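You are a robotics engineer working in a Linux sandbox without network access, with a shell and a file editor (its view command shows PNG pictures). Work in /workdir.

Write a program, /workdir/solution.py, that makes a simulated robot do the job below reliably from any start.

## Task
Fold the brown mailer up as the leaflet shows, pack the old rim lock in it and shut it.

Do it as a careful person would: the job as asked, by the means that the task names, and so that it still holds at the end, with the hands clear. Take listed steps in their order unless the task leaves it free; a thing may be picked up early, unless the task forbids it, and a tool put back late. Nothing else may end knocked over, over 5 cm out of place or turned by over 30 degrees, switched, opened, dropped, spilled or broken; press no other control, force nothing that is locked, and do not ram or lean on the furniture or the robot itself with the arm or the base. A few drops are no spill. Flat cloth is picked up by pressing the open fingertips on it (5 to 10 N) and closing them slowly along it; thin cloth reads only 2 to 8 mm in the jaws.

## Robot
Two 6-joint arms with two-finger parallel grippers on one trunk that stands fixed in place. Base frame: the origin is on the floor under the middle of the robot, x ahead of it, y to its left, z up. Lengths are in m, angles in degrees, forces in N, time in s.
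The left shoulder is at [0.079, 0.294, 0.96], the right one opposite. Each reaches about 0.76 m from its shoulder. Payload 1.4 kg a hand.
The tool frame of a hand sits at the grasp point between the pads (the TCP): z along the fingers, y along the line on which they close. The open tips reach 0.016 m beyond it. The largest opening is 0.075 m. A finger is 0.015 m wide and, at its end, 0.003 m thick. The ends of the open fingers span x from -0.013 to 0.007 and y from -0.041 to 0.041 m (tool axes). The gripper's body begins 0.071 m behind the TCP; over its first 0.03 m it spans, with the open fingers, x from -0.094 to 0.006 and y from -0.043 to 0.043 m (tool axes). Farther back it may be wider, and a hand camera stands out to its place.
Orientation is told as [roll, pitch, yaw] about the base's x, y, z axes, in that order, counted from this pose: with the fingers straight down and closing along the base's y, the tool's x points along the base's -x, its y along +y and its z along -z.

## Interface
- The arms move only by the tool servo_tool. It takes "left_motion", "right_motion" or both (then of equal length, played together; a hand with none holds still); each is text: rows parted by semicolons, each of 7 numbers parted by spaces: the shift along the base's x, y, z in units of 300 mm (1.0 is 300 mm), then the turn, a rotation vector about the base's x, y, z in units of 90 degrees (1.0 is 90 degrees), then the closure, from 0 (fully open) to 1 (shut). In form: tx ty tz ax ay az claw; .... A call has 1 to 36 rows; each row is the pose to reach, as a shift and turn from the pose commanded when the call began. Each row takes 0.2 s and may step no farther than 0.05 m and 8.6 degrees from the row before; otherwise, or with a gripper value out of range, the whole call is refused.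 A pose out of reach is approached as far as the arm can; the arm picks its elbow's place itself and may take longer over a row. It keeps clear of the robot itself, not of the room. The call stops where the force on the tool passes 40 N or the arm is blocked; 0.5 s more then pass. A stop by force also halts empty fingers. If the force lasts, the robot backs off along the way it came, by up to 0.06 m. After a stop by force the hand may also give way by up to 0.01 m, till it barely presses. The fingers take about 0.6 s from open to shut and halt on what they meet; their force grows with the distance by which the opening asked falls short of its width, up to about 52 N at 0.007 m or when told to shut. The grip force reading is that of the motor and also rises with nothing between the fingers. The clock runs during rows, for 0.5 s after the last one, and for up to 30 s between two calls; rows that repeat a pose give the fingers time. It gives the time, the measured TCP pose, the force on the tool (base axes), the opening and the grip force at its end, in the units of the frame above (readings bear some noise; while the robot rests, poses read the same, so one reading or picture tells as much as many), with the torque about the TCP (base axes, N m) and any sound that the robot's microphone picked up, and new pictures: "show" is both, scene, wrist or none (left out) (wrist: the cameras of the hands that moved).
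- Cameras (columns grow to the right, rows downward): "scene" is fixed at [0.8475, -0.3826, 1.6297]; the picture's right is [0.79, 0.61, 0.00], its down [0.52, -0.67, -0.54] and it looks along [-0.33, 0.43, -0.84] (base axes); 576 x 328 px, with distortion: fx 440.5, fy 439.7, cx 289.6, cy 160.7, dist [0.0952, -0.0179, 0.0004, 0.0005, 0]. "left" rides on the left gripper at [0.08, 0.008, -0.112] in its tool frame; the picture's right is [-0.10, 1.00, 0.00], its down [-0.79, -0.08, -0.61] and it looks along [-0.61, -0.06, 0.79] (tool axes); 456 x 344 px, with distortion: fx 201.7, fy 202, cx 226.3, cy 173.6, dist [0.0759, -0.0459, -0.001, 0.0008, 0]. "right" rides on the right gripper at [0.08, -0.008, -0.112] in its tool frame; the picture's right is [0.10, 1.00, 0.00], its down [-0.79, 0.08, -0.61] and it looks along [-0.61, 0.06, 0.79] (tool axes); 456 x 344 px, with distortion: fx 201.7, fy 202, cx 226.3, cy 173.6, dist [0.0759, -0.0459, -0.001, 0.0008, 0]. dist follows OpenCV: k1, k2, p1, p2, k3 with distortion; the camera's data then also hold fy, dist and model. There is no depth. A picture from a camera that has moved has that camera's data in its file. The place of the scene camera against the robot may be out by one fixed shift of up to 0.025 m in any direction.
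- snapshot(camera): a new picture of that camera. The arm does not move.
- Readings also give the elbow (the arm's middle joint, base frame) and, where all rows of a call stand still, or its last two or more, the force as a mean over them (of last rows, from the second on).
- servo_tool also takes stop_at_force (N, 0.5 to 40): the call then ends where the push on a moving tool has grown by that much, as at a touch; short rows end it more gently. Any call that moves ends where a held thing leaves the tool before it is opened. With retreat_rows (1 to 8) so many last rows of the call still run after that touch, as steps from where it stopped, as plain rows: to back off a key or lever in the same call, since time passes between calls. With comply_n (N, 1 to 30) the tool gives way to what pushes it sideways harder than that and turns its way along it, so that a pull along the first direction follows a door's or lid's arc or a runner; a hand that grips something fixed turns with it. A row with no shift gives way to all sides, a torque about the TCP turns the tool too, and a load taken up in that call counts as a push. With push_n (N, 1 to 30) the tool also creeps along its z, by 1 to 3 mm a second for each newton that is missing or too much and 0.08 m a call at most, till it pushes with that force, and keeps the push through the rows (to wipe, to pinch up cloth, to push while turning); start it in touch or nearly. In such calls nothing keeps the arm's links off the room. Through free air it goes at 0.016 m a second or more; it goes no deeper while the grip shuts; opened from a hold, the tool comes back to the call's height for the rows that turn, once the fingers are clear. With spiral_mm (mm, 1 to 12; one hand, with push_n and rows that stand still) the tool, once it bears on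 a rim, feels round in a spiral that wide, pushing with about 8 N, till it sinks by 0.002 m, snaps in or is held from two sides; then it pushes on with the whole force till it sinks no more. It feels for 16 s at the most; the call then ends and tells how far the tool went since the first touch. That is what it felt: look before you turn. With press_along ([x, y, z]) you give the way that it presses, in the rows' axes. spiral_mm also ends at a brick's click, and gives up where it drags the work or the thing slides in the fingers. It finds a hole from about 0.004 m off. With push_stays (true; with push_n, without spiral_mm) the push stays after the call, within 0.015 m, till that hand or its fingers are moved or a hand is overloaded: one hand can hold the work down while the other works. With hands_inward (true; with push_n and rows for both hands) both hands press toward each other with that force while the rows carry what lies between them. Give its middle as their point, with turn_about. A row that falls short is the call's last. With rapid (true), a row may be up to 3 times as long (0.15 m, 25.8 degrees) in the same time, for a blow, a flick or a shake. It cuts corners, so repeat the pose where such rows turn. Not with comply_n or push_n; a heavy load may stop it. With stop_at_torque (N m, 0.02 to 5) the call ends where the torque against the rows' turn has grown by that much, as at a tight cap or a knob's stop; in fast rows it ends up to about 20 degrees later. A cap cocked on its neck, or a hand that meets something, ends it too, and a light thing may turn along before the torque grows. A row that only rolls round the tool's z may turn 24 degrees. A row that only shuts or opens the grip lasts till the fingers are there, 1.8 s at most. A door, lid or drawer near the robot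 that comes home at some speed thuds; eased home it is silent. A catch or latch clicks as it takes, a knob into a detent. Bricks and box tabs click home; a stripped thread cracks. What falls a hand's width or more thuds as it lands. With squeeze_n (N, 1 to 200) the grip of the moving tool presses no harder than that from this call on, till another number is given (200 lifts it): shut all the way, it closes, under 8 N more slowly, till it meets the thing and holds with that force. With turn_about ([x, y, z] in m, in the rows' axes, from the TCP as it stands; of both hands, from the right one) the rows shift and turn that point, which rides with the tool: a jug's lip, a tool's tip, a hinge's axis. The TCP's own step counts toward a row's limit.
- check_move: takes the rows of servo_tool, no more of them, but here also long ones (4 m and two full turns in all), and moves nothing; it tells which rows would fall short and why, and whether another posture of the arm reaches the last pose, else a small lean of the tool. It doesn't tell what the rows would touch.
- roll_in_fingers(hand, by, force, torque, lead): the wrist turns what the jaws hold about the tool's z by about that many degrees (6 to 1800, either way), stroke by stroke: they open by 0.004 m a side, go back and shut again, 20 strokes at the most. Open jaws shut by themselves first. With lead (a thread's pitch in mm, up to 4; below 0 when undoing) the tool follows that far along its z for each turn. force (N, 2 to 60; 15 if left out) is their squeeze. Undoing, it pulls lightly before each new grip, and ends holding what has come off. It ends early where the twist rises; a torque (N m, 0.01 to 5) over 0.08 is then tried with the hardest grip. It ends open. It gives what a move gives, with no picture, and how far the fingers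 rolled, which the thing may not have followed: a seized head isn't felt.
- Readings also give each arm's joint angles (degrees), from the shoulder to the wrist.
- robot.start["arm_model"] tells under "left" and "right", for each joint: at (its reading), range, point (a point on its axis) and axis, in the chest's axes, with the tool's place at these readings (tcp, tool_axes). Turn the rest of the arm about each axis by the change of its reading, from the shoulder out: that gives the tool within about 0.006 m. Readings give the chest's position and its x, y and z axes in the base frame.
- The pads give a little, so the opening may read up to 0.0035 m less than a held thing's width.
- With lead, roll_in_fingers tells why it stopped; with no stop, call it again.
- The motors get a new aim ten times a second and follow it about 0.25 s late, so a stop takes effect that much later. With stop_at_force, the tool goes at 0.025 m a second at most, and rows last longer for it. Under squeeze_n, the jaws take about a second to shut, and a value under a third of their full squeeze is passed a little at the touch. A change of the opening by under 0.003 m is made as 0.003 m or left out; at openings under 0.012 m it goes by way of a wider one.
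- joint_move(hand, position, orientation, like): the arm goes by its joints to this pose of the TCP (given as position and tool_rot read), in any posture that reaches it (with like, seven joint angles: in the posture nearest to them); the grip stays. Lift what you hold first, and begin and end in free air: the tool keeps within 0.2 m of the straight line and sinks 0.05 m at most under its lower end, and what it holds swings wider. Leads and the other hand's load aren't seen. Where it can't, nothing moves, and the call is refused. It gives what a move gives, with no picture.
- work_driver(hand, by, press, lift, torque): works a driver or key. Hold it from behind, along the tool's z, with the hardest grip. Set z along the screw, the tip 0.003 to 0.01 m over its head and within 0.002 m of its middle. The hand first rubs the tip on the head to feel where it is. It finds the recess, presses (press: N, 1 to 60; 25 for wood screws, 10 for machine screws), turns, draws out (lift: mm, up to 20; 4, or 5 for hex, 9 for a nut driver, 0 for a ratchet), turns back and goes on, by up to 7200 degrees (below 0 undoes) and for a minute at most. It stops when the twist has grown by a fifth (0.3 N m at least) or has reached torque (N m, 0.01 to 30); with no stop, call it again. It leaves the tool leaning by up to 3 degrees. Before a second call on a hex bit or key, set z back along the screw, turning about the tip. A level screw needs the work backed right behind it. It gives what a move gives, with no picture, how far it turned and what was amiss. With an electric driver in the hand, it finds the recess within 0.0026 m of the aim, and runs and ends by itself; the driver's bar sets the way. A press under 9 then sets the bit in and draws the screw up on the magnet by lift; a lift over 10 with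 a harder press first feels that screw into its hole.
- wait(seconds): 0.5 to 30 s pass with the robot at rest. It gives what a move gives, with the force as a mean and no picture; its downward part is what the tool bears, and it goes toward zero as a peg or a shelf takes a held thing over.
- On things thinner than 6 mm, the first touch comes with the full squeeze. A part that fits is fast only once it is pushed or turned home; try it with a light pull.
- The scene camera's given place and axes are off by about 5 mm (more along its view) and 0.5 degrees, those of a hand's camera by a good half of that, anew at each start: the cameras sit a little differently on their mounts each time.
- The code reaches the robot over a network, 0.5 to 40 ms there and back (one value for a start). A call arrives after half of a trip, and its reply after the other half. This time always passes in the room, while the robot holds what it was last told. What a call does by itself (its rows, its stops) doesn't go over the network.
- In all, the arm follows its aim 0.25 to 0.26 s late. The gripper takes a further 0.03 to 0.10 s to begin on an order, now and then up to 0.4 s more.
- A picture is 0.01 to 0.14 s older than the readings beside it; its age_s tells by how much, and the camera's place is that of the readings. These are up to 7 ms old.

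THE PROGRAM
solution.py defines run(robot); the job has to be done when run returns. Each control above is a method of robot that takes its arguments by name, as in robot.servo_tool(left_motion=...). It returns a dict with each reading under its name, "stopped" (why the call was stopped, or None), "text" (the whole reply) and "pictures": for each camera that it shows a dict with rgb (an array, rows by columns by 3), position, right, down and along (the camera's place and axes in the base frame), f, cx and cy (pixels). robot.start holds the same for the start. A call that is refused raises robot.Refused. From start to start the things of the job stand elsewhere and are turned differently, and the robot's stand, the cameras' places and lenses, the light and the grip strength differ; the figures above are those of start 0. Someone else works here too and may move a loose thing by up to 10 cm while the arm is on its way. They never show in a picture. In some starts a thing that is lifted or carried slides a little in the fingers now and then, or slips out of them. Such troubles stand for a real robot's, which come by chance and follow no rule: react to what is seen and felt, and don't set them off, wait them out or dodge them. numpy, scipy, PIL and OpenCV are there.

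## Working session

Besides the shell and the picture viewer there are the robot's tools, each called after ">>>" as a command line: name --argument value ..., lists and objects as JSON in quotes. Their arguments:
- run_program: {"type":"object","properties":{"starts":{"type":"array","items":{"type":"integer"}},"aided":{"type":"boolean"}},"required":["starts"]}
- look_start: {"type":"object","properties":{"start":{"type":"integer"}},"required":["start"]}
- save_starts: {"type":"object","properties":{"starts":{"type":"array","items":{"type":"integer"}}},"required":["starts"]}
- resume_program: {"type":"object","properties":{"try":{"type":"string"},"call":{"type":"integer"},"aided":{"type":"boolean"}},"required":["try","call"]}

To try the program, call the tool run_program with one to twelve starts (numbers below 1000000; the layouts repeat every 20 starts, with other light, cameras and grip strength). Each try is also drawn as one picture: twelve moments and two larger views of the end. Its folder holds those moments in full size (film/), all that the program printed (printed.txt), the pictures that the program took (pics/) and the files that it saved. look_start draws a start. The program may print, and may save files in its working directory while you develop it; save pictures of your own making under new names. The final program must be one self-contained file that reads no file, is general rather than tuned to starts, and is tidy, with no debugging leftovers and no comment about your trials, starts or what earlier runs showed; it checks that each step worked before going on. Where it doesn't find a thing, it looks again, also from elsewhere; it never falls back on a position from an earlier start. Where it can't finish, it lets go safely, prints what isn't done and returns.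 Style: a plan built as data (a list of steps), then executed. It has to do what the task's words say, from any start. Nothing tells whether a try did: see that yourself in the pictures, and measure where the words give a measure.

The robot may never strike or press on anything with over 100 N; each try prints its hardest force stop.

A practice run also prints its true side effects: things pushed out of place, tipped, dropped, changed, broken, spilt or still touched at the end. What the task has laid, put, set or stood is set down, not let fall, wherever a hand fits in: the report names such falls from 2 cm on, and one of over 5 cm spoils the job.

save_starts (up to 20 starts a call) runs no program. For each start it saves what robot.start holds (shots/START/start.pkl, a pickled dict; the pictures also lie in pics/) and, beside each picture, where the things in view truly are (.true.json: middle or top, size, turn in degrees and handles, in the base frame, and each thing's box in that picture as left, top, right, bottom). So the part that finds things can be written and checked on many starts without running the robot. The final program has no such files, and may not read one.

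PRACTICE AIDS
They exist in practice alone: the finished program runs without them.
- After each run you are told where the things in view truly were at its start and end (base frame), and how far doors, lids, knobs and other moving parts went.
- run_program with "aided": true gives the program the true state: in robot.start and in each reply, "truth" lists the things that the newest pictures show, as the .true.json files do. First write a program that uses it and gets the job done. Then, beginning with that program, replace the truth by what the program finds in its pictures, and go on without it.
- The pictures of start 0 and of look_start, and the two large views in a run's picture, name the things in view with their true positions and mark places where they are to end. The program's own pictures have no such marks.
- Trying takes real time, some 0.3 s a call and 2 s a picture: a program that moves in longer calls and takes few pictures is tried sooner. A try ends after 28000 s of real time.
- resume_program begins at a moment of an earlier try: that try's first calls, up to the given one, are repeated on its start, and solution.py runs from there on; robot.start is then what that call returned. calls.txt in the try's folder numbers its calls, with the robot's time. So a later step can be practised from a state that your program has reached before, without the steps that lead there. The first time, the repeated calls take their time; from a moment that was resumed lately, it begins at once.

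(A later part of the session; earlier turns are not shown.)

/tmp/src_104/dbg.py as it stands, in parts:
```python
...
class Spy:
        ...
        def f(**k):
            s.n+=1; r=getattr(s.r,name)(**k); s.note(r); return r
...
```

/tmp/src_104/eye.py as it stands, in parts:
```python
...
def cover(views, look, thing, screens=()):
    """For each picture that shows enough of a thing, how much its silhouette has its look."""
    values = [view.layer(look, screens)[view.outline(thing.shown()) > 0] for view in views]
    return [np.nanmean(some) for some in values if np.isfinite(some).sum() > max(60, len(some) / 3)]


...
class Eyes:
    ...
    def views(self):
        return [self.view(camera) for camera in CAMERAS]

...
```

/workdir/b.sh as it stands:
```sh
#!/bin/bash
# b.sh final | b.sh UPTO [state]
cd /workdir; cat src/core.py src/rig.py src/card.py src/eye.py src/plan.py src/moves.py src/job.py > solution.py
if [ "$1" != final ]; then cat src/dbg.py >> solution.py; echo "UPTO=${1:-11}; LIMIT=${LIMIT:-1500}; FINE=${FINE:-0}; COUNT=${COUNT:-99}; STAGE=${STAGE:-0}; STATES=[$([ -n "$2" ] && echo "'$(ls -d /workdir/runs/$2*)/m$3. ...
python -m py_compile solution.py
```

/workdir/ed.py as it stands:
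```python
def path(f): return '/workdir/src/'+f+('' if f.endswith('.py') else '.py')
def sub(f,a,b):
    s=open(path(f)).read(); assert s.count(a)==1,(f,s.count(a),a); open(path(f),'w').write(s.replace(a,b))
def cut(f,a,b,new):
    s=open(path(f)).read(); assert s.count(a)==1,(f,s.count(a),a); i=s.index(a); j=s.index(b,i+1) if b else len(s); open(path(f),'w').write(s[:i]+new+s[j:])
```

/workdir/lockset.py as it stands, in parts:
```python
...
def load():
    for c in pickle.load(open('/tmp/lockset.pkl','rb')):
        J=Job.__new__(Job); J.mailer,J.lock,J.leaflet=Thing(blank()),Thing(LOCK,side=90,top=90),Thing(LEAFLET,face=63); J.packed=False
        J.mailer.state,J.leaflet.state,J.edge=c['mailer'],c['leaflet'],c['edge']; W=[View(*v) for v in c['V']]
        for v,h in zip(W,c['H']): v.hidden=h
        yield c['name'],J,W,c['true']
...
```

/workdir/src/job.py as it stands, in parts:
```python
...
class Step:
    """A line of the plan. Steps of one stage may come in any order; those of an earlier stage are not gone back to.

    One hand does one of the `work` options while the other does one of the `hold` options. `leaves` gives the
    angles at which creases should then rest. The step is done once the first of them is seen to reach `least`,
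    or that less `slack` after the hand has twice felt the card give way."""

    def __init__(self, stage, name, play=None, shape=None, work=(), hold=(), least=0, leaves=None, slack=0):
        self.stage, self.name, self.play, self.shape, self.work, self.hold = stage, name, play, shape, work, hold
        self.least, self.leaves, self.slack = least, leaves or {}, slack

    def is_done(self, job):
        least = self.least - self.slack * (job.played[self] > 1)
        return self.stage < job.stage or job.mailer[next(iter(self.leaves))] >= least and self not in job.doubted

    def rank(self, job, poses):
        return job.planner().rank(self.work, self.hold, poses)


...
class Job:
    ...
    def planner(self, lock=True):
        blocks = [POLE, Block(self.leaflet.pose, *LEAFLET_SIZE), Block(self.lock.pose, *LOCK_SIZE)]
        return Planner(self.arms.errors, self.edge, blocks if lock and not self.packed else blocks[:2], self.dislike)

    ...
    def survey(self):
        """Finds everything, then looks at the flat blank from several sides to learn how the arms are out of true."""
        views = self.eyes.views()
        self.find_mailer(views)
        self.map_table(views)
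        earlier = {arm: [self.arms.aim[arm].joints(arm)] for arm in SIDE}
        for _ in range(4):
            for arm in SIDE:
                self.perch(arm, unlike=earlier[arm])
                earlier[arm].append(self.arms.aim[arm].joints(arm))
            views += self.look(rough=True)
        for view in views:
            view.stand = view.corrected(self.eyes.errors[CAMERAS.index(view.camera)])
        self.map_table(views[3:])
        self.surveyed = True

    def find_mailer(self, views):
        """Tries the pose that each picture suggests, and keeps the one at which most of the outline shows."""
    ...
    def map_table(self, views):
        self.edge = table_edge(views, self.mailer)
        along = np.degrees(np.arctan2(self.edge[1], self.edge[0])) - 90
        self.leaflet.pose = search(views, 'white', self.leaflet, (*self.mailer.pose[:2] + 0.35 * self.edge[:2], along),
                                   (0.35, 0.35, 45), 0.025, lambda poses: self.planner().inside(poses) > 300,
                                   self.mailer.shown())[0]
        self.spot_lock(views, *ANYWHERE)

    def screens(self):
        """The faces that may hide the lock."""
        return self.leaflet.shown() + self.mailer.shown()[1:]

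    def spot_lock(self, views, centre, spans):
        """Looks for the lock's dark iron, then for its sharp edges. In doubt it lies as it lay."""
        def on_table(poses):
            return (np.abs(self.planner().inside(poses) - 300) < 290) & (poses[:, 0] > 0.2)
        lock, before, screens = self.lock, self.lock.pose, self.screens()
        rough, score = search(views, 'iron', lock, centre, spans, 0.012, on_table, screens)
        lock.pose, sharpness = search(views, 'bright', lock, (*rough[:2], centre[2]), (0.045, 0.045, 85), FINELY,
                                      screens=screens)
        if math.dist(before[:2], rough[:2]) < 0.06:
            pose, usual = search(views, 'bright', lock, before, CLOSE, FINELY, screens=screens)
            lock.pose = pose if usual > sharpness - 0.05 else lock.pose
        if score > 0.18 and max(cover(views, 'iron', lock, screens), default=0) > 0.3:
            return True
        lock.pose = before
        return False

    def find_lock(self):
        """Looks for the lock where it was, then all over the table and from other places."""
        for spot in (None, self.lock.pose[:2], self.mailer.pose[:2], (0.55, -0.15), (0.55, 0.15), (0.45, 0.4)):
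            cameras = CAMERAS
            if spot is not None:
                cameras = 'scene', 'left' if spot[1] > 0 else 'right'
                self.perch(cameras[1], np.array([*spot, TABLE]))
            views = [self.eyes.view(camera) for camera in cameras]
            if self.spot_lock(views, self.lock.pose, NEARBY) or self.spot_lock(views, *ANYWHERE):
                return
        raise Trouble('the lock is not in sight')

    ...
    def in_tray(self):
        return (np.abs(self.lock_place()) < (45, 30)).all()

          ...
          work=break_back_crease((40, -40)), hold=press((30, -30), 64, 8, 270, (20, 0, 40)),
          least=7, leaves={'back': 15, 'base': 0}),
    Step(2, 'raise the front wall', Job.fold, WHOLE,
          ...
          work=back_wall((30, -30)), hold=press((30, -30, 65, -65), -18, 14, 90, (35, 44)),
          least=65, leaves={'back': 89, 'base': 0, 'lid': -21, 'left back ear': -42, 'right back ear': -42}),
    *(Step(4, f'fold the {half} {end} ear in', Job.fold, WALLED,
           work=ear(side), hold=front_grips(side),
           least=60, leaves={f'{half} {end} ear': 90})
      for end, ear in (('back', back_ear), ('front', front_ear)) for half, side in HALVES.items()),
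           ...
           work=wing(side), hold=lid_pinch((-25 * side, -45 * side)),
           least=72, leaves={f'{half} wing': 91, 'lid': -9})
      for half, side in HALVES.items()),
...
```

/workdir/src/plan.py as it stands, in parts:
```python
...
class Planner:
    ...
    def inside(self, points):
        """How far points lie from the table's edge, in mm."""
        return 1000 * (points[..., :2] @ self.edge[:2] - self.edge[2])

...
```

```bash
cd /workdir && cat > a_.py <<'E'
import pickle,numpy as np
rows=pickle.load(open('/tmp/lockrows0.pkl','rb'))+pickle.load(open('/tmp/lockrows1.pkl','rb'))
print(len(rows))
T=np.array([r[1][:6] for r in rows]); F=np.array([r[2][:6] for r in rows])
np.set_printoptions(precision=2,suppress=True,linewidth=160)
for n,X in (('true',T[T[:,0]<25]),('false',F)):
    print(n,len(X)); print(np.percentile(X[:,1:],[0,1,5,25,50,75,95,99,100],axis=0).T)
print('weak true')
for r in rows:
    if r[1][1]<.3 or r[1][0]>25: print(r[0],np.array(r[1][:6]),np.array(r[1][6]),'|',np.array(r[2][:6]))
print('strong false')
for r in rows:
    if r[2][1]>.16 and r[2][3]>.25: print(r[0],np.array(r[2][:6]),np.array(r[2][6]),'|',np.array(r[1][:6]))
E
python a_.py
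```

```text
265
true 252
[[  0.1    0.16   0.2    0.28   0.34   0.38   0.43   0.45   0.46]
 [  0.17   0.22   0.26   0.31   0.35   0.38   0.45   0.49   0.51]
 [  0.44   0.48   0.54   0.59   0.65   0.69   0.81   0.92   0.97]
 [  0.1    0.16   0.21   0.28   0.32   0.35   0.39   0.42   0.43]
 [139.76 140.6  147.53 163.85 181.15 207.43 227.37 231.71 232.12]]
false 265
[[  0.     0.     0.01   0.06   0.09   0.14   0.2    0.25   0.3 ]
 [  0.03   0.05   0.09   0.12   0.15   0.19   0.25   0.29   0.34]
 [  0.     0.     0.     0.05   0.2    0.43   0.69   0.81   0.95]
 [  0.     0.     0.     0.01   0.05   0.11   0.19   0.29   0.3 ]
 [-44.29 -43.54 -34.89 -12.72  26.17 230.38 570.05 626.22 635.41]]
weak true
098.114:171 [  3.89   0.24   0.33   0.66   0.37 207.65] [0.01 0.41 0.66] | [295.39   0.12   0.16   0.54   0.13  -5.43]
098.202:284 [  3.28   0.3    0.24   0.61   0.33 167.76] [0.61] | [279.73   0.04   0.08   0.     0.04 -31.73]
098.202:487 [  8.52   0.26   0.23   0.62   0.21 173.63] [0.51 0.62] | [222.24   0.02   0.1    0.     0.01  20.89]
098.206:168 [  4.2    0.27   0.29   0.5    0.38 147.8 ] [0.05 0.5 ] | [376.12   0.15   0.22   0.27   0.07 380.41]
098.72:122 [  6.15   0.29   0.34   0.46   0.25 203.08] [0.46] | [486.77   0.12   0.21   0.     0.17  22.94]
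098.72:353 [ 48.69   0.13   0.25   0.08   0.09 217.7 ] [0.08 0.  ] | [266.84   0.09   0.15   0.2    0.14  94.31]
102.227:212 [  5.77   0.29   0.3    0.58   0.34 175.72] [0.   0.58 0.55] | [292.17   0.07   0.14   0.05   0.01 131.36]
102.227:367 [  6.67   0.19   0.26   0.57   0.28 175.25] [0.57] | [362.24   0.2    0.19   0.31   0.19 132.09]
102.228:350 [  4.18   0.17   0.36   0.7    0.3  231.18] [0.  0.7] | [248.09   0.09   0.21   0.3    0.13 -10.53]
102.228:477 [  5.61   0.29   0.4    0.69   0.31 231.33] [0.04 0.69] | [246.53   0.11   0.2    0.29   0.13 -12.54]
102.231:498 [  7.95   0.28   0.39   0.67   0.27 155.75] [0.18 0.67] | [305.69   0.12   0.21   0.     0.11 223.5 ]
102.233:80 [  6.84   0.27   0.38   0.68   0.29 210.43] [0.15 0.68 0.56] | [239.67   0.03   0.17   0.45   0.07 -25.52]
102.233:181 [  5.13   0.22   0.29   0.57   0.3  211.21] [0.03 0.57] | [251.51   0.05   0.19   0.6    0.18 -36.04]
102.233:491 [  5.62   0.21   0.31   0.54   0.3  211.61] [0.02 0.   0.54] | [379.82   0.04   0.12   0.06   0.01  19.48]
102.237:58 [  4.23   0.24   0.32   0.65   0.22 163.51] [0.06 0.65 0.56] | [206.47   0.02   0.26   0.     0.    24.2 ]
102.237:118 [  2.37   0.24   0.34   0.57   0.31 162.29] [0.06 0.55 0.57] | [201.13   0.01   0.15   0.07   0.02 -36.32]
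102.237:176 [ 53.75   0.2    0.36   0.24   0.18 158.3 ] [0.04 0.24] | [ 80.19   0.01   0.13   0.07   0.01 227.93]
102.237:611 [  3.88   0.28   0.36   0.75   0.29 164.15] [0.   0.67 0.75] | [340.36   0.09   0.2    0.28   0.03 246.33]
107.412:186 [  6.91   0.26   0.31   0.7    0.3  228.96] [0.02 0.61 0.7 ] | [493.73   0.08   0.09   0.05   0.   582.33]
107.412:408 [  8.21   0.25   0.25   0.67   0.34 228.07] [0.01 0.12 0.67] | [174.77   0.24   0.18   0.54   0.24 266.09]
107.413:253 [  7.15   0.29   0.37   0.64   0.23 207.36] [0.64] | [270.99   0.05   0.2    0.     0.   130.21]
107.416:320 [  7.23   0.27   0.27   0.59   0.2  181.77] [0.59] | [385.36   0.08   0.12   0.13   0.    15.94]
107.416:503 [  6.59   0.29   0.29   0.78   0.27 183.36] [0.78] | [363.38   0.05   0.2    0.45   0.08 -40.56]
107.417:65 [ 55.49   0.27   0.36   0.36   0.23 157.11] [0.29 0.36 0.26] | [213.24   0.04   0.2    0.02   0.    26.13]
107.417:86 [  5.15   0.22   0.36   0.78   0.22 196.8 ] [0.3  0.78] | [ 81.7    0.     0.13   0.47   0.11 262.  ]
107.417:125 [  5.23   0.28   0.29   0.54   0.26 199.44] [0.38 0.54] | [378.46   0.17   0.11   0.71   0.15  53.94]
108.400:155 [  6.47   0.18   0.28   0.55   0.29 214.83] [0.12 0.1  0.55] | [343.2    0.07   0.16   0.19   0.01  12.79]
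108.400:465 [  4.21   0.22   0.27   0.55   0.28 216.53] [0.05 0.55] | [264.53   0.04   0.11   0.34   0.1  -44.18]
108.400:488 [  6.56   0.24   0.19   0.61   0.18 204.21] [0.61 0.49] | [ 86.6    0.1    0.15   0.83   0.28 260.84]
108.400:511 [  3.91   0.28   0.23   0.58   0.3  189.73] [0.25 0.58] | [501.77   0.05   0.14   0.31   0.12  32.12]
108.401:146 [  4.93   0.17   0.34   0.67   0.27 181.68] [0.   0.1  0.67] | [405.18   0.16   0.13   0.     0.06  33.84]
108.401:171 [ 34.68   0.17   0.27   0.38   0.09 120.24] [0.33 0.01 0.38] | [477.23   0.18   0.21   0.52   0.29 -10.7 ]
108.401:197 [ 30.15   0.09   0.33   0.46   0.2  123.89] [0.   0.01 0.46] | [384.99   0.15   0.12   0.29   0.05 -14.01]
108.401:235 [ 31.02   0.09   0.34   0.49   0.2  123.78] [0.   0.01 0.49] | [404.74   0.16   0.14   0.32   0.03 -25.54]
108.401:273 [ 51.02   0.1    0.24   0.26   0.08 116.49] [0.   0.01 0.26] | [336.     0.15   0.24   0.14   0.03 359.89]
108.401:311 [ 31.6    0.09   0.34   0.48   0.19 123.13] [0.   0.   0.48] | [391.67   0.15   0.12   0.27   0.02 -19.39]
108.401:614 [  6.06   0.19   0.34   0.54   0.2  140.18] [0.05 0.43 0.54] | [330.22   0.03   0.12   0.01   0.    50.64]
108.405:179 [  5.52   0.25   0.29   0.64   0.38 146.96] [0.09 0.64] | [462.17   0.09   0.11   0.36   0.08  97.63]
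108.410:45 [  6.38   0.23   0.49   0.7    0.31 161.67] [0.35 0.7 ] | [216.43   0.06   0.1    0.48   0.11 -34.94]
108.410:119 [  4.92   0.29   0.38   0.69   0.22 167.54] [0.39 0.69] | [330.45   0.06   0.25   0.04   0.05  69.63]
108.410:321 [  9.5    0.26   0.37   0.76   0.36 159.09] [0.76] | [310.24   0.1    0.18   0.34   0.02  -9.43]
108.418:91 [  6.2    0.27   0.3    0.61   0.35 149.06] [0.02 0.61] | [404.54   0.21   0.11   0.26   0.   442.99]
108.418:511 [  9.42   0.24   0.32   0.67   0.31 150.15] [0.   0.46 0.67] | [442.17   0.01   0.14   0.     0.   558.82]
098.202:484 [  7.89   0.26   0.22   0.61   0.22 172.76] [0.51 0.61] | [222.57   0.02   0.1    0.     0.01  20.39]
098.72:56 [  6.13   0.22   0.34   0.58   0.33 226.38] [0.04 0.58] | [421.34   0.16   0.21   0.07   0.   420.45]
098.72:115 [  6.15   0.24   0.37   0.6    0.17 201.9 ] [0.6] | [195.94   0.11   0.22   0.05   0.05 133.5 ]
098.72:156 [149.96   0.     0.02   0.     0.   334.47] [0.] | [479.07   0.17   0.24   0.13   0.    -6.26]
098.72:661 [  6.73   0.26   0.27   0.5    0.1  190.02] [0.5] | [498.83   0.12   0.23   0.09   0.   455.55]
102.220:247 [  3.2    0.27   0.33   0.56   0.22 212.09] [0.15 0.53 0.56] | [500.24   0.16   0.22   0.37   0.   530.63]
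102.221:411 [  5.98   0.27   0.31   0.64   0.3  182.37] [0.   0.64] | [321.13   0.02   0.13   0.07   0.02 -12.46]
102.227:445 [  6.87   0.23   0.3    0.6    0.25 174.91] [0.6  0.59] | [189.81   0.1    0.22   0.17   0.    11.52]
102.228:474 [  6.15   0.29   0.4    0.69   0.31 231.88] [0.06 0.69] | [246.54   0.11   0.2    0.31   0.14 -12.54]
102.231:521 [  7.19   0.24   0.41   0.71   0.29 174.78] [0.52 0.71] | [238.98   0.11   0.19   0.     0.09 222.77]
102.233:52 [  4.57   0.26   0.3    0.55   0.31 211.75] [0.   0.55] | [404.69   0.1    0.16   0.07   0.13  34.77]
102.233:106 [  4.17   0.27   0.29   0.56   0.31 211.21] [0.   0.56] | [609.53   0.03   0.13   0.     0.    26.98]
102.233:495 [  8.76   0.22   0.32   0.89   0.29 209.16] [0.01 0.51 0.89] | [351.59   0.04   0.12   0.05   0.03 276.89]
102.237:87 [  4.24   0.28   0.33   0.57   0.25 162.54] [0.47 0.57] | [432.7    0.18   0.11   0.69   0.17  73.83]
102.237:147 [  4.98   0.25   0.3    0.56   0.21 163.7 ] [0.11 0.55 0.56] | [464.54   0.02   0.08   0.13   0.02 116.69]
102.237:350 [  4.13   0.26   0.29   0.56   0.27 162.81] [0.   0.52 0.56] | [465.99   0.04   0.14   0.37   0.07  93.22]
103.259:514 [  7.07   0.21   0.38   0.6    0.19 153.77] [0.   0.45 0.6 ] | [425.62   0.16   0.13   0.05   0.03 427.71]
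103.259:540 [  4.81   0.23   0.38   0.66   0.15 146.87] [0.62 0.66] | [420.93   0.1    0.13   0.05   0.02 427.55]
105.309:76 [  7.18   0.29   0.34   0.66   0.32 183.58] [0.66 0.45 0.62] | [278.58   0.11   0.16   0.06   0.   -13.81]
107.412:56 [  2.99   0.19   0.27   0.69   0.31 223.31] [0.01 0.69] | [369.99   0.27   0.27   0.33   0.14 375.44]
107.412:96 [  4.18   0.28   0.31   0.7    0.28 222.9 ] [0.62 0.7 ] | [399.7    0.07   0.1    0.13   0.03 609.75]
107.412:218 [  8.23   0.27   0.29   0.68   0.31 230.55] [0.42 0.37 0.68] | [190.96   0.17   0.12   0.95   0.14 294.26]
107.413:84 [  4.98   0.15   0.38   0.79   0.23 208.78] [0.   0.79 0.75] | [567.17   0.     0.05   0.     0.   293.12]
107.413:176 [  7.01   0.2    0.35   0.64   0.23 207.29] [0.07 0.64] | [540.86   0.01   0.08   0.     0.   429.77]
107.413:311 [  4.96   0.2    0.35   0.65   0.24 208.55] [0.04 0.65] | [543.86   0.01   0.08   0.     0.   427.24]
107.413:696 [  6.33   0.24   0.38   0.65   0.24 207.58] [0.01 0.6  0.65] | [448.06   0.09   0.15   0.     0.03  83.02]
107.416:412 [  5.97   0.2    0.28   0.62   0.15 183.74] [0.62] | [237.37   0.03   0.11   0.06   0.03 -37.74]
107.416:506 [  6.59   0.29   0.28   0.78   0.27 183.36] [0.78] | [190.13   0.08   0.12   0.     0.02  35.71]
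107.417:59 [  2.85   0.28   0.33   0.6    0.3  164.44] [0.23 0.6  0.57] | [207.65   0.01   0.23   0.     0.    24.77]
107.417:72 [ 52.26   0.23   0.42   0.4    0.21 152.25] [0.37 0.4 ] | [391.67   0.     0.11   0.03   0.02 325.7 ]
107.417:93 [  5.93   0.28   0.3    0.56   0.39 197.24] [0.23 0.56] | [401.     0.06   0.2    0.03   0.    26.14]
107.417:259 [  5.31   0.26   0.28   0.55   0.4  195.05] [0.13 0.55] | [182.09   0.3    0.21   0.57   0.29 262.66]
108.400:58 [  6.2    0.28   0.3    0.57   0.33 214.75] [0.1  0.57 0.55] | [432.3    0.03   0.18   0.02   0.    20.15]
108.400:258 [  6.78   0.2    0.29   0.55   0.29 215.  ] [0.16 0.55] | [252.02   0.02   0.15   0.26   0.09 -25.43]
108.400:492 [  7.34   0.3    0.31   0.69   0.26 203.28] [0.62 0.69] | [519.16   0.05   0.16   0.06   0.   -25.33]
108.400:576 [  2.9    0.27   0.27   0.59   0.28 207.82] [0.39 0.59] | [395.47   0.05   0.17   0.49   0.14 -29.77]
108.401:134 [  5.09   0.17   0.36   0.67   0.26 182.07] [0.11 0.67] | [402.04   0.13   0.19   0.     0.07  38.52]
108.401:156 [  4.19   0.19   0.33   0.72   0.27 181.88] [0.23 0.17 0.72] | [415.33   0.15   0.15   0.     0.04  35.36]
108.401:178 [  4.98   0.1    0.27   0.5    0.22 139.76] [0.01 0.5 ] | [503.04   0.13   0.1    0.63   0.05  23.84]
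108.401:216 [ 31.47   0.1    0.34   0.48   0.2  122.83] [0.   0.03 0.48] | [389.11   0.14   0.15   0.27   0.   -27.98]
108.401:254 [ 34.05   0.1    0.34   0.5    0.19 122.19] [0.   0.02 0.5 ] | [430.43   0.13   0.13   0.15   0.01 414.88]
108.401:292 [ 30.39   0.09   0.35   0.48   0.2  123.43] [0.   0.01 0.48] | [407.18   0.16   0.13   0.32   0.   -24.41]
108.401:383 [  6.78   0.11   0.32   0.53   0.22 141.66] [0.   0.53] | [333.95   0.02   0.14   0.     0.01  10.13]
108.401:617 [  6.64   0.19   0.34   0.54   0.21 140.14] [0.02 0.46 0.54] | [177.44   0.07   0.08   0.06   0.02 -24.33]
108.405:323 [  6.06   0.29   0.36   0.62   0.29 148.12] [0.05 0.62 0.61] | [477.06   0.07   0.11   0.7    0.14  37.91]
108.405:490 [  5.23   0.25   0.4    0.77   0.39 146.82] [0.   0.77 0.71] | [348.28   0.14   0.25   0.15   0.08 160.67]
108.408:77 [  4.91   0.29   0.35   0.74   0.34 219.35] [0.58 0.24 0.74] | [181.47   0.12   0.24   0.17   0.05 362.67]
108.410:75 [  5.68   0.24   0.5    0.7    0.34 160.41] [0.43 0.58 0.7 ] | [416.96   0.25   0.15   0.86   0.22 100.96]
108.410:236 [  7.19   0.25   0.41   0.75   0.35 160.08] [0.12 0.75] | [291.38   0.15   0.13   0.19   0.07 156.32]
108.418:394 [  7.45   0.28   0.3    0.59   0.36 148.35] [0.   0.53 0.59] | [329.83   0.18   0.26   0.49   0.04 379.33]
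strong false
098.114:51 [368.75   0.21   0.14   0.58   0.19  82.16] [0.58] | [  6.64   0.37   0.33   0.66   0.34 207.38]
098.114:109 [375.8    0.2    0.13   0.54   0.17  79.34] [0.54] | [  6.03   0.38   0.32   0.65   0.36 207.6 ]
098.114:491 [563.02   0.17   0.12   0.55   0.13 -16.78] [0.55] | [  8.08   0.34   0.3    0.66   0.28 204.33]
102.227:367 [362.24   0.2    0.19   0.31   0.19 132.09] [0.31] | [  6.67   0.19   0.26   0.57   0.28 175.25]
102.227:527 [227.95   0.17   0.16   0.54   0.16 -34.25] [0.54] | [  6.32   0.36   0.35   0.69   0.37 176.01]
102.230:272 [271.23   0.18   0.18   0.55   0.09  18.34] [0.17 0.55] | [  6.49   0.43   0.33   0.57   0.33 164.26]
103.259:62 [355.67   0.23   0.13   0.49   0.06 442.16] [0.49] | [  4.9    0.35   0.32   0.57   0.34 182.12]
105.316:93 [436.09   0.19   0.14   0.73   0.11  36.84] [0.73] | [  5.51   0.36   0.37   0.54   0.3  181.94]
107.407:325 [397.63   0.18   0.21   0.57   0.24 273.73] [0.57] | [  6.27   0.37   0.35   0.66   0.37 174.25]
107.407:595 [725.74   0.19   0.3    0.33   0.15 484.57] [0.33] | [  5.67   0.4    0.38   0.69   0.37 174.79]
107.412:408 [174.77   0.24   0.18   0.54   0.24 266.09] [0.54 0.  ] | [  8.21   0.25   0.25   0.67   0.34 228.07]
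107.417:125 [378.46   0.17   0.11   0.71   0.15  53.94] [0.71] | [  5.23   0.28   0.29   0.54   0.26 199.44]
108.400:555 [507.87   0.18   0.25   0.75   0.29 135.99] [0.75] | [  6.43   0.32   0.25   0.62   0.28 208.94]
108.401:171 [477.23   0.18   0.21   0.52   0.29 -10.7 ] [0.52] | [ 34.68   0.17   0.27   0.38   0.09 120.24]
108.401:235 [404.74   0.16   0.14   0.32   0.03 -25.54] [0.32 0.  ] | [ 31.02   0.09   0.34   0.49   0.2  123.78]
108.418:91 [404.54   0.21   0.11   0.26   0.   442.99] [0.26] | [  6.2    0.27   0.3    0.61   0.35 149.06]
098.114:138 [437.02   0.21   0.12   0.62   0.2   38.56] [0.62] | [  6.44   0.33   0.36   0.67   0.35 206.32]
098.114:649 [484.18   0.26   0.21   0.64   0.19  22.94] [0.64] | [  8.31   0.34   0.36   0.81   0.31 204.45]
102.220:247 [500.24   0.16   0.22   0.37   0.   530.63] [0.37] | [  3.2    0.27   0.33   0.56   0.22 212.09]
102.230:364 [336.27   0.21   0.23   0.34   0.09 121.38] [0.34 0.01] | [  4.23   0.43   0.41   0.57   0.34 164.5 ]
102.237:87 [432.7    0.18   0.11   0.69   0.17  73.83] [0.69] | [  4.24   0.28   0.33   0.57   0.25 162.54]
102.237:607 [534.81   0.16   0.08   0.53   0.12  48.57] [0.53] | [  3.32   0.31   0.36   0.57   0.33 163.74]
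103.243:102 [330.14   0.18   0.13   0.52   0.01 153.6 ] [0.52 0.03] | [  5.64   0.37   0.42   0.71   0.3  174.25]
103.243:298 [238.64   0.21   0.18   0.69   0.26  11.45] [0.14 0.69] | [  4.13   0.43   0.4    0.69   0.35 174.27]
103.243:440 [269.22   0.19   0.22   0.5    0.28   0.5 ] [0.03 0.5 ] | [  8.31   0.4    0.4    0.67   0.33 172.08]
107.412:56 [369.99   0.27   0.27   0.33   0.14 375.44] [0.33] | [  2.99   0.19   0.27   0.69   0.31 223.31]
107.412:218 [190.96   0.17   0.12   0.95   0.14 294.26] [0.95 0.  ] | [  8.23   0.27   0.29   0.68   0.31 230.55]
107.417:259 [182.09   0.3    0.21   0.57   0.29 262.66] [0.57] | [  5.31   0.26   0.28   0.55   0.4  195.05]
107.417:566 [176.06   0.18   0.16   0.52   0.12 214.92] [0.   0.52] | [  6.02   0.31   0.23   0.54   0.39 195.67]
108.401:292 [407.18   0.16   0.13   0.32   0.   -24.41] [0.32 0.  ] | [ 30.39   0.09   0.35   0.48   0.2  123.43]
108.408:563 [331.02   0.17   0.16   0.69   0.08  10.76] [0.12 0.69] | [  8.59   0.46   0.38   0.76   0.38 221.89]
108.410:75 [416.96   0.25   0.15   0.86   0.22 100.96] [0.86] | [  5.68   0.24   0.5    0.7    0.34 160.41]
108.418:394 [329.83   0.18   0.26   0.49   0.04 379.33] [0.49 0.  ] | [  7.45   0.28   0.3    0.59   0.36 148.35]
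```

```bash
cd /workdir && cat > a_.py <<'E'
import pickle,numpy as np
rows=pickle.load(open('/tmp/lockrows0.pkl','rb'))+pickle.load(open('/tmp/lockrows1.pkl','rb'))
T=np.array([r[1][:6] for r in rows]); F=np.array([r[2][:6] for r in rows]); good=T[:,0]<25
np.set_printoptions(precision=2,suppress=True,linewidth=160)
def ev(n,f): print(n,'FN',(~f(T[good])).sum(),'off accepted',f(T[~good]).sum(),'FP',f(F[F[:,0]>100]).sum())
ev('old',lambda X:(X[:,1]>.18)&(X[:,3]>.3))
for th in (.36,.38,.4,.42,.44):
  for c in (.35,.42):
    ev('sum %.2f %.2f'%(th,c),lambda X:(X[:,1]+X[:,2]>th)&(X[:,3]>c)&(X[:,5]>30))
for th in (.55,.6,.65,.7):
    ev('sum2 %.2f'%(th),lambda X:(X[:,1]+2*X[:,2]>th)&(X[:,3]>.42)&(X[:,5]>30))
for th in (.18,.2,.22):
    ev('sharp %.2f'%(th),lambda X:(X[:,2]>th)&(X[:,3]>.42)&(X[:,5]>30)&(X[:,1]>.12))
E
python a_.py
```

```text
old FN 7 off accepted 2 FP 20
sum 0.36 0.35 FN 0 off accepted 9 FP 8
sum 0.36 0.42 FN 0 off accepted 6 FP 7
sum 0.38 0.35 FN 1 off accepted 9 FP 6
sum 0.38 0.42 FN 1 off accepted 6 FP 6
sum 0.40 0.35 FN 1 off accepted 9 FP 5
sum 0.40 0.42 FN 1 off accepted 6 FP 5
sum 0.42 0.35 FN 1 off accepted 9 FP 3
sum 0.42 0.42 FN 1 off accepted 6 FP 3
sum 0.44 0.35 FN 3 off accepted 3 FP 1
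sum 0.44 0.42 FN 3 off accepted 1 FP 1
sum2 0.55 FN 0 off accepted 6 FP 6
sum2 0.60 FN 0 off accepted 6 FP 4
sum2 0.65 FN 2 off accepted 6 FP 3
sum2 0.70 FN 2 off accepted 6 FP 1
sharp 0.18 FN 3 off accepted 0 FP 4
sharp 0.20 FN 4 off accepted 0 FP 4
sharp 0.22 FN 5 off accepted 0 FP 2
```

```bash
cd /workdir && cp -r src /tmp/src_108 && cat > a_.py <<'E'
from ed import *
sub('job','''is seen to reach `least`,
    or that less `slack` after the hand has twice felt the card give way."""''','''is seen to reach `least`,
    which sinks by `slack` each further time that the hand has felt the card give way."""''')
sub('job','self.slack * (job.played[self] > 1)','self.slack * max(job.played[self] - 1, 0)')
sub('job',"least=7, leaves","least=7, slack=4, leaves")
sub('job',"least=65, leaves={'back': 89, 'base': 0, 'lid': -21,","least=65, slack=5,\n          leaves={'back': 89, 'base': 0, 'lid': -21,")
sub('job',"least=60, leaves","least=60, slack=10, leaves")
sub('job',"least=72, leaves={f'{half} wing'","least=72, slack=20, leaves={f'{half} wing'")
sub('job',"(np.abs(self.planner().inside(poses) - 300) < 290) & (poses[:, 0] > 0.2)","(np.abs(self.planner().inside(poses) - 310) < 285) & (poses[..., 0] > 0.2)")
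sub('job',"        if score > 0.18 and max(cover(views, 'iron', lock, screens), default=0) > 0.3:","        if score + 2 * sharpness > 0.6 and on_table(lock.pose) and self.lock_shows(views):")
sub('job','''    def find_lock(self):''','''    def lock_shows(self, views):
        return max(cover(views, 'iron', self.lock, self.screens()), default=0) > 0.4

    def find_lock(self):''')
sub('job','''        views = self.eyes.views()
        if not self.in_tray() or max(cover(views, 'iron', self.lock, self.screens()), default=0) < 0.4:
''','''        if not (self.in_tray() and self.lock_shows(self.eyes.views())):
''')
E
python a_.py && grep -n "def spot_lock" -A18 src/job.py | head -30; grep -n "spot_lock" src/job.py
```

```text
167:    def spot_lock(self, views, centre, spans):
168-        """Looks for the lock's dark iron, then for its sharp edges. In doubt it lies as it lay."""
169-        def on_table(poses):
170-            return (np.abs(self.planner().inside(poses) - 310) < 285) & (poses[..., 0] > 0.2)
171-        lock, before, screens = self.lock, self.lock.pose, self.screens()
172-        rough, score = search(views, 'iron', lock, centre, spans, 0.012, on_table, screens)
173-        lock.pose, sharpness = search(views, 'bright', lock, (*rough[:2], centre[2]), (0.045, 0.045, 85), FINELY,
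174-                                      screens=screens)
175-        if math.dist(before[:2], rough[:2]) < 0.06:
176-            pose, usual = search(views, 'bright', lock, before, CLOSE, FINELY, screens=screens)
177-            lock.pose = pose if usual > sharpness - 0.05 else lock.pose
178-        if score + 2 * sharpness > 0.6 and on_table(lock.pose) and self.lock_shows(views):
179-            return True
180-        lock.pose = before
181-        return False
182-
183-    def lock_shows(self, views):
184-        return max(cover(views, 'iron', self.lock, self.screens()), default=0) > 0.4
185-
161:        self.spot_lock(views, *ANYWHERE)
167:    def spot_lock(self, views, centre, spans):
194:            if self.spot_lock(views, self.lock.pose, NEARBY) or self.spot_lock(views, *ANYWHERE):
389:            self.spot_lock(self.eyes.views(), self.lock.pose, NEARBY)
555:        if not self.spot_lock(views, before, NEARBY) or moved(before, self.lock.pose, 25):
```

```bash
cd /workdir && cat > a_.py <<'E'
from ed import *
sub('job','''        self.map_table(views[3:])
''','''        self.map_table(views[3:])
        if not self.lock_shows(views[3:]):
            self.find_lock()
''')
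E
python a_.py && FINE=0 LIMIT=2600 ./b.sh 12
```

```text
(no output)
```

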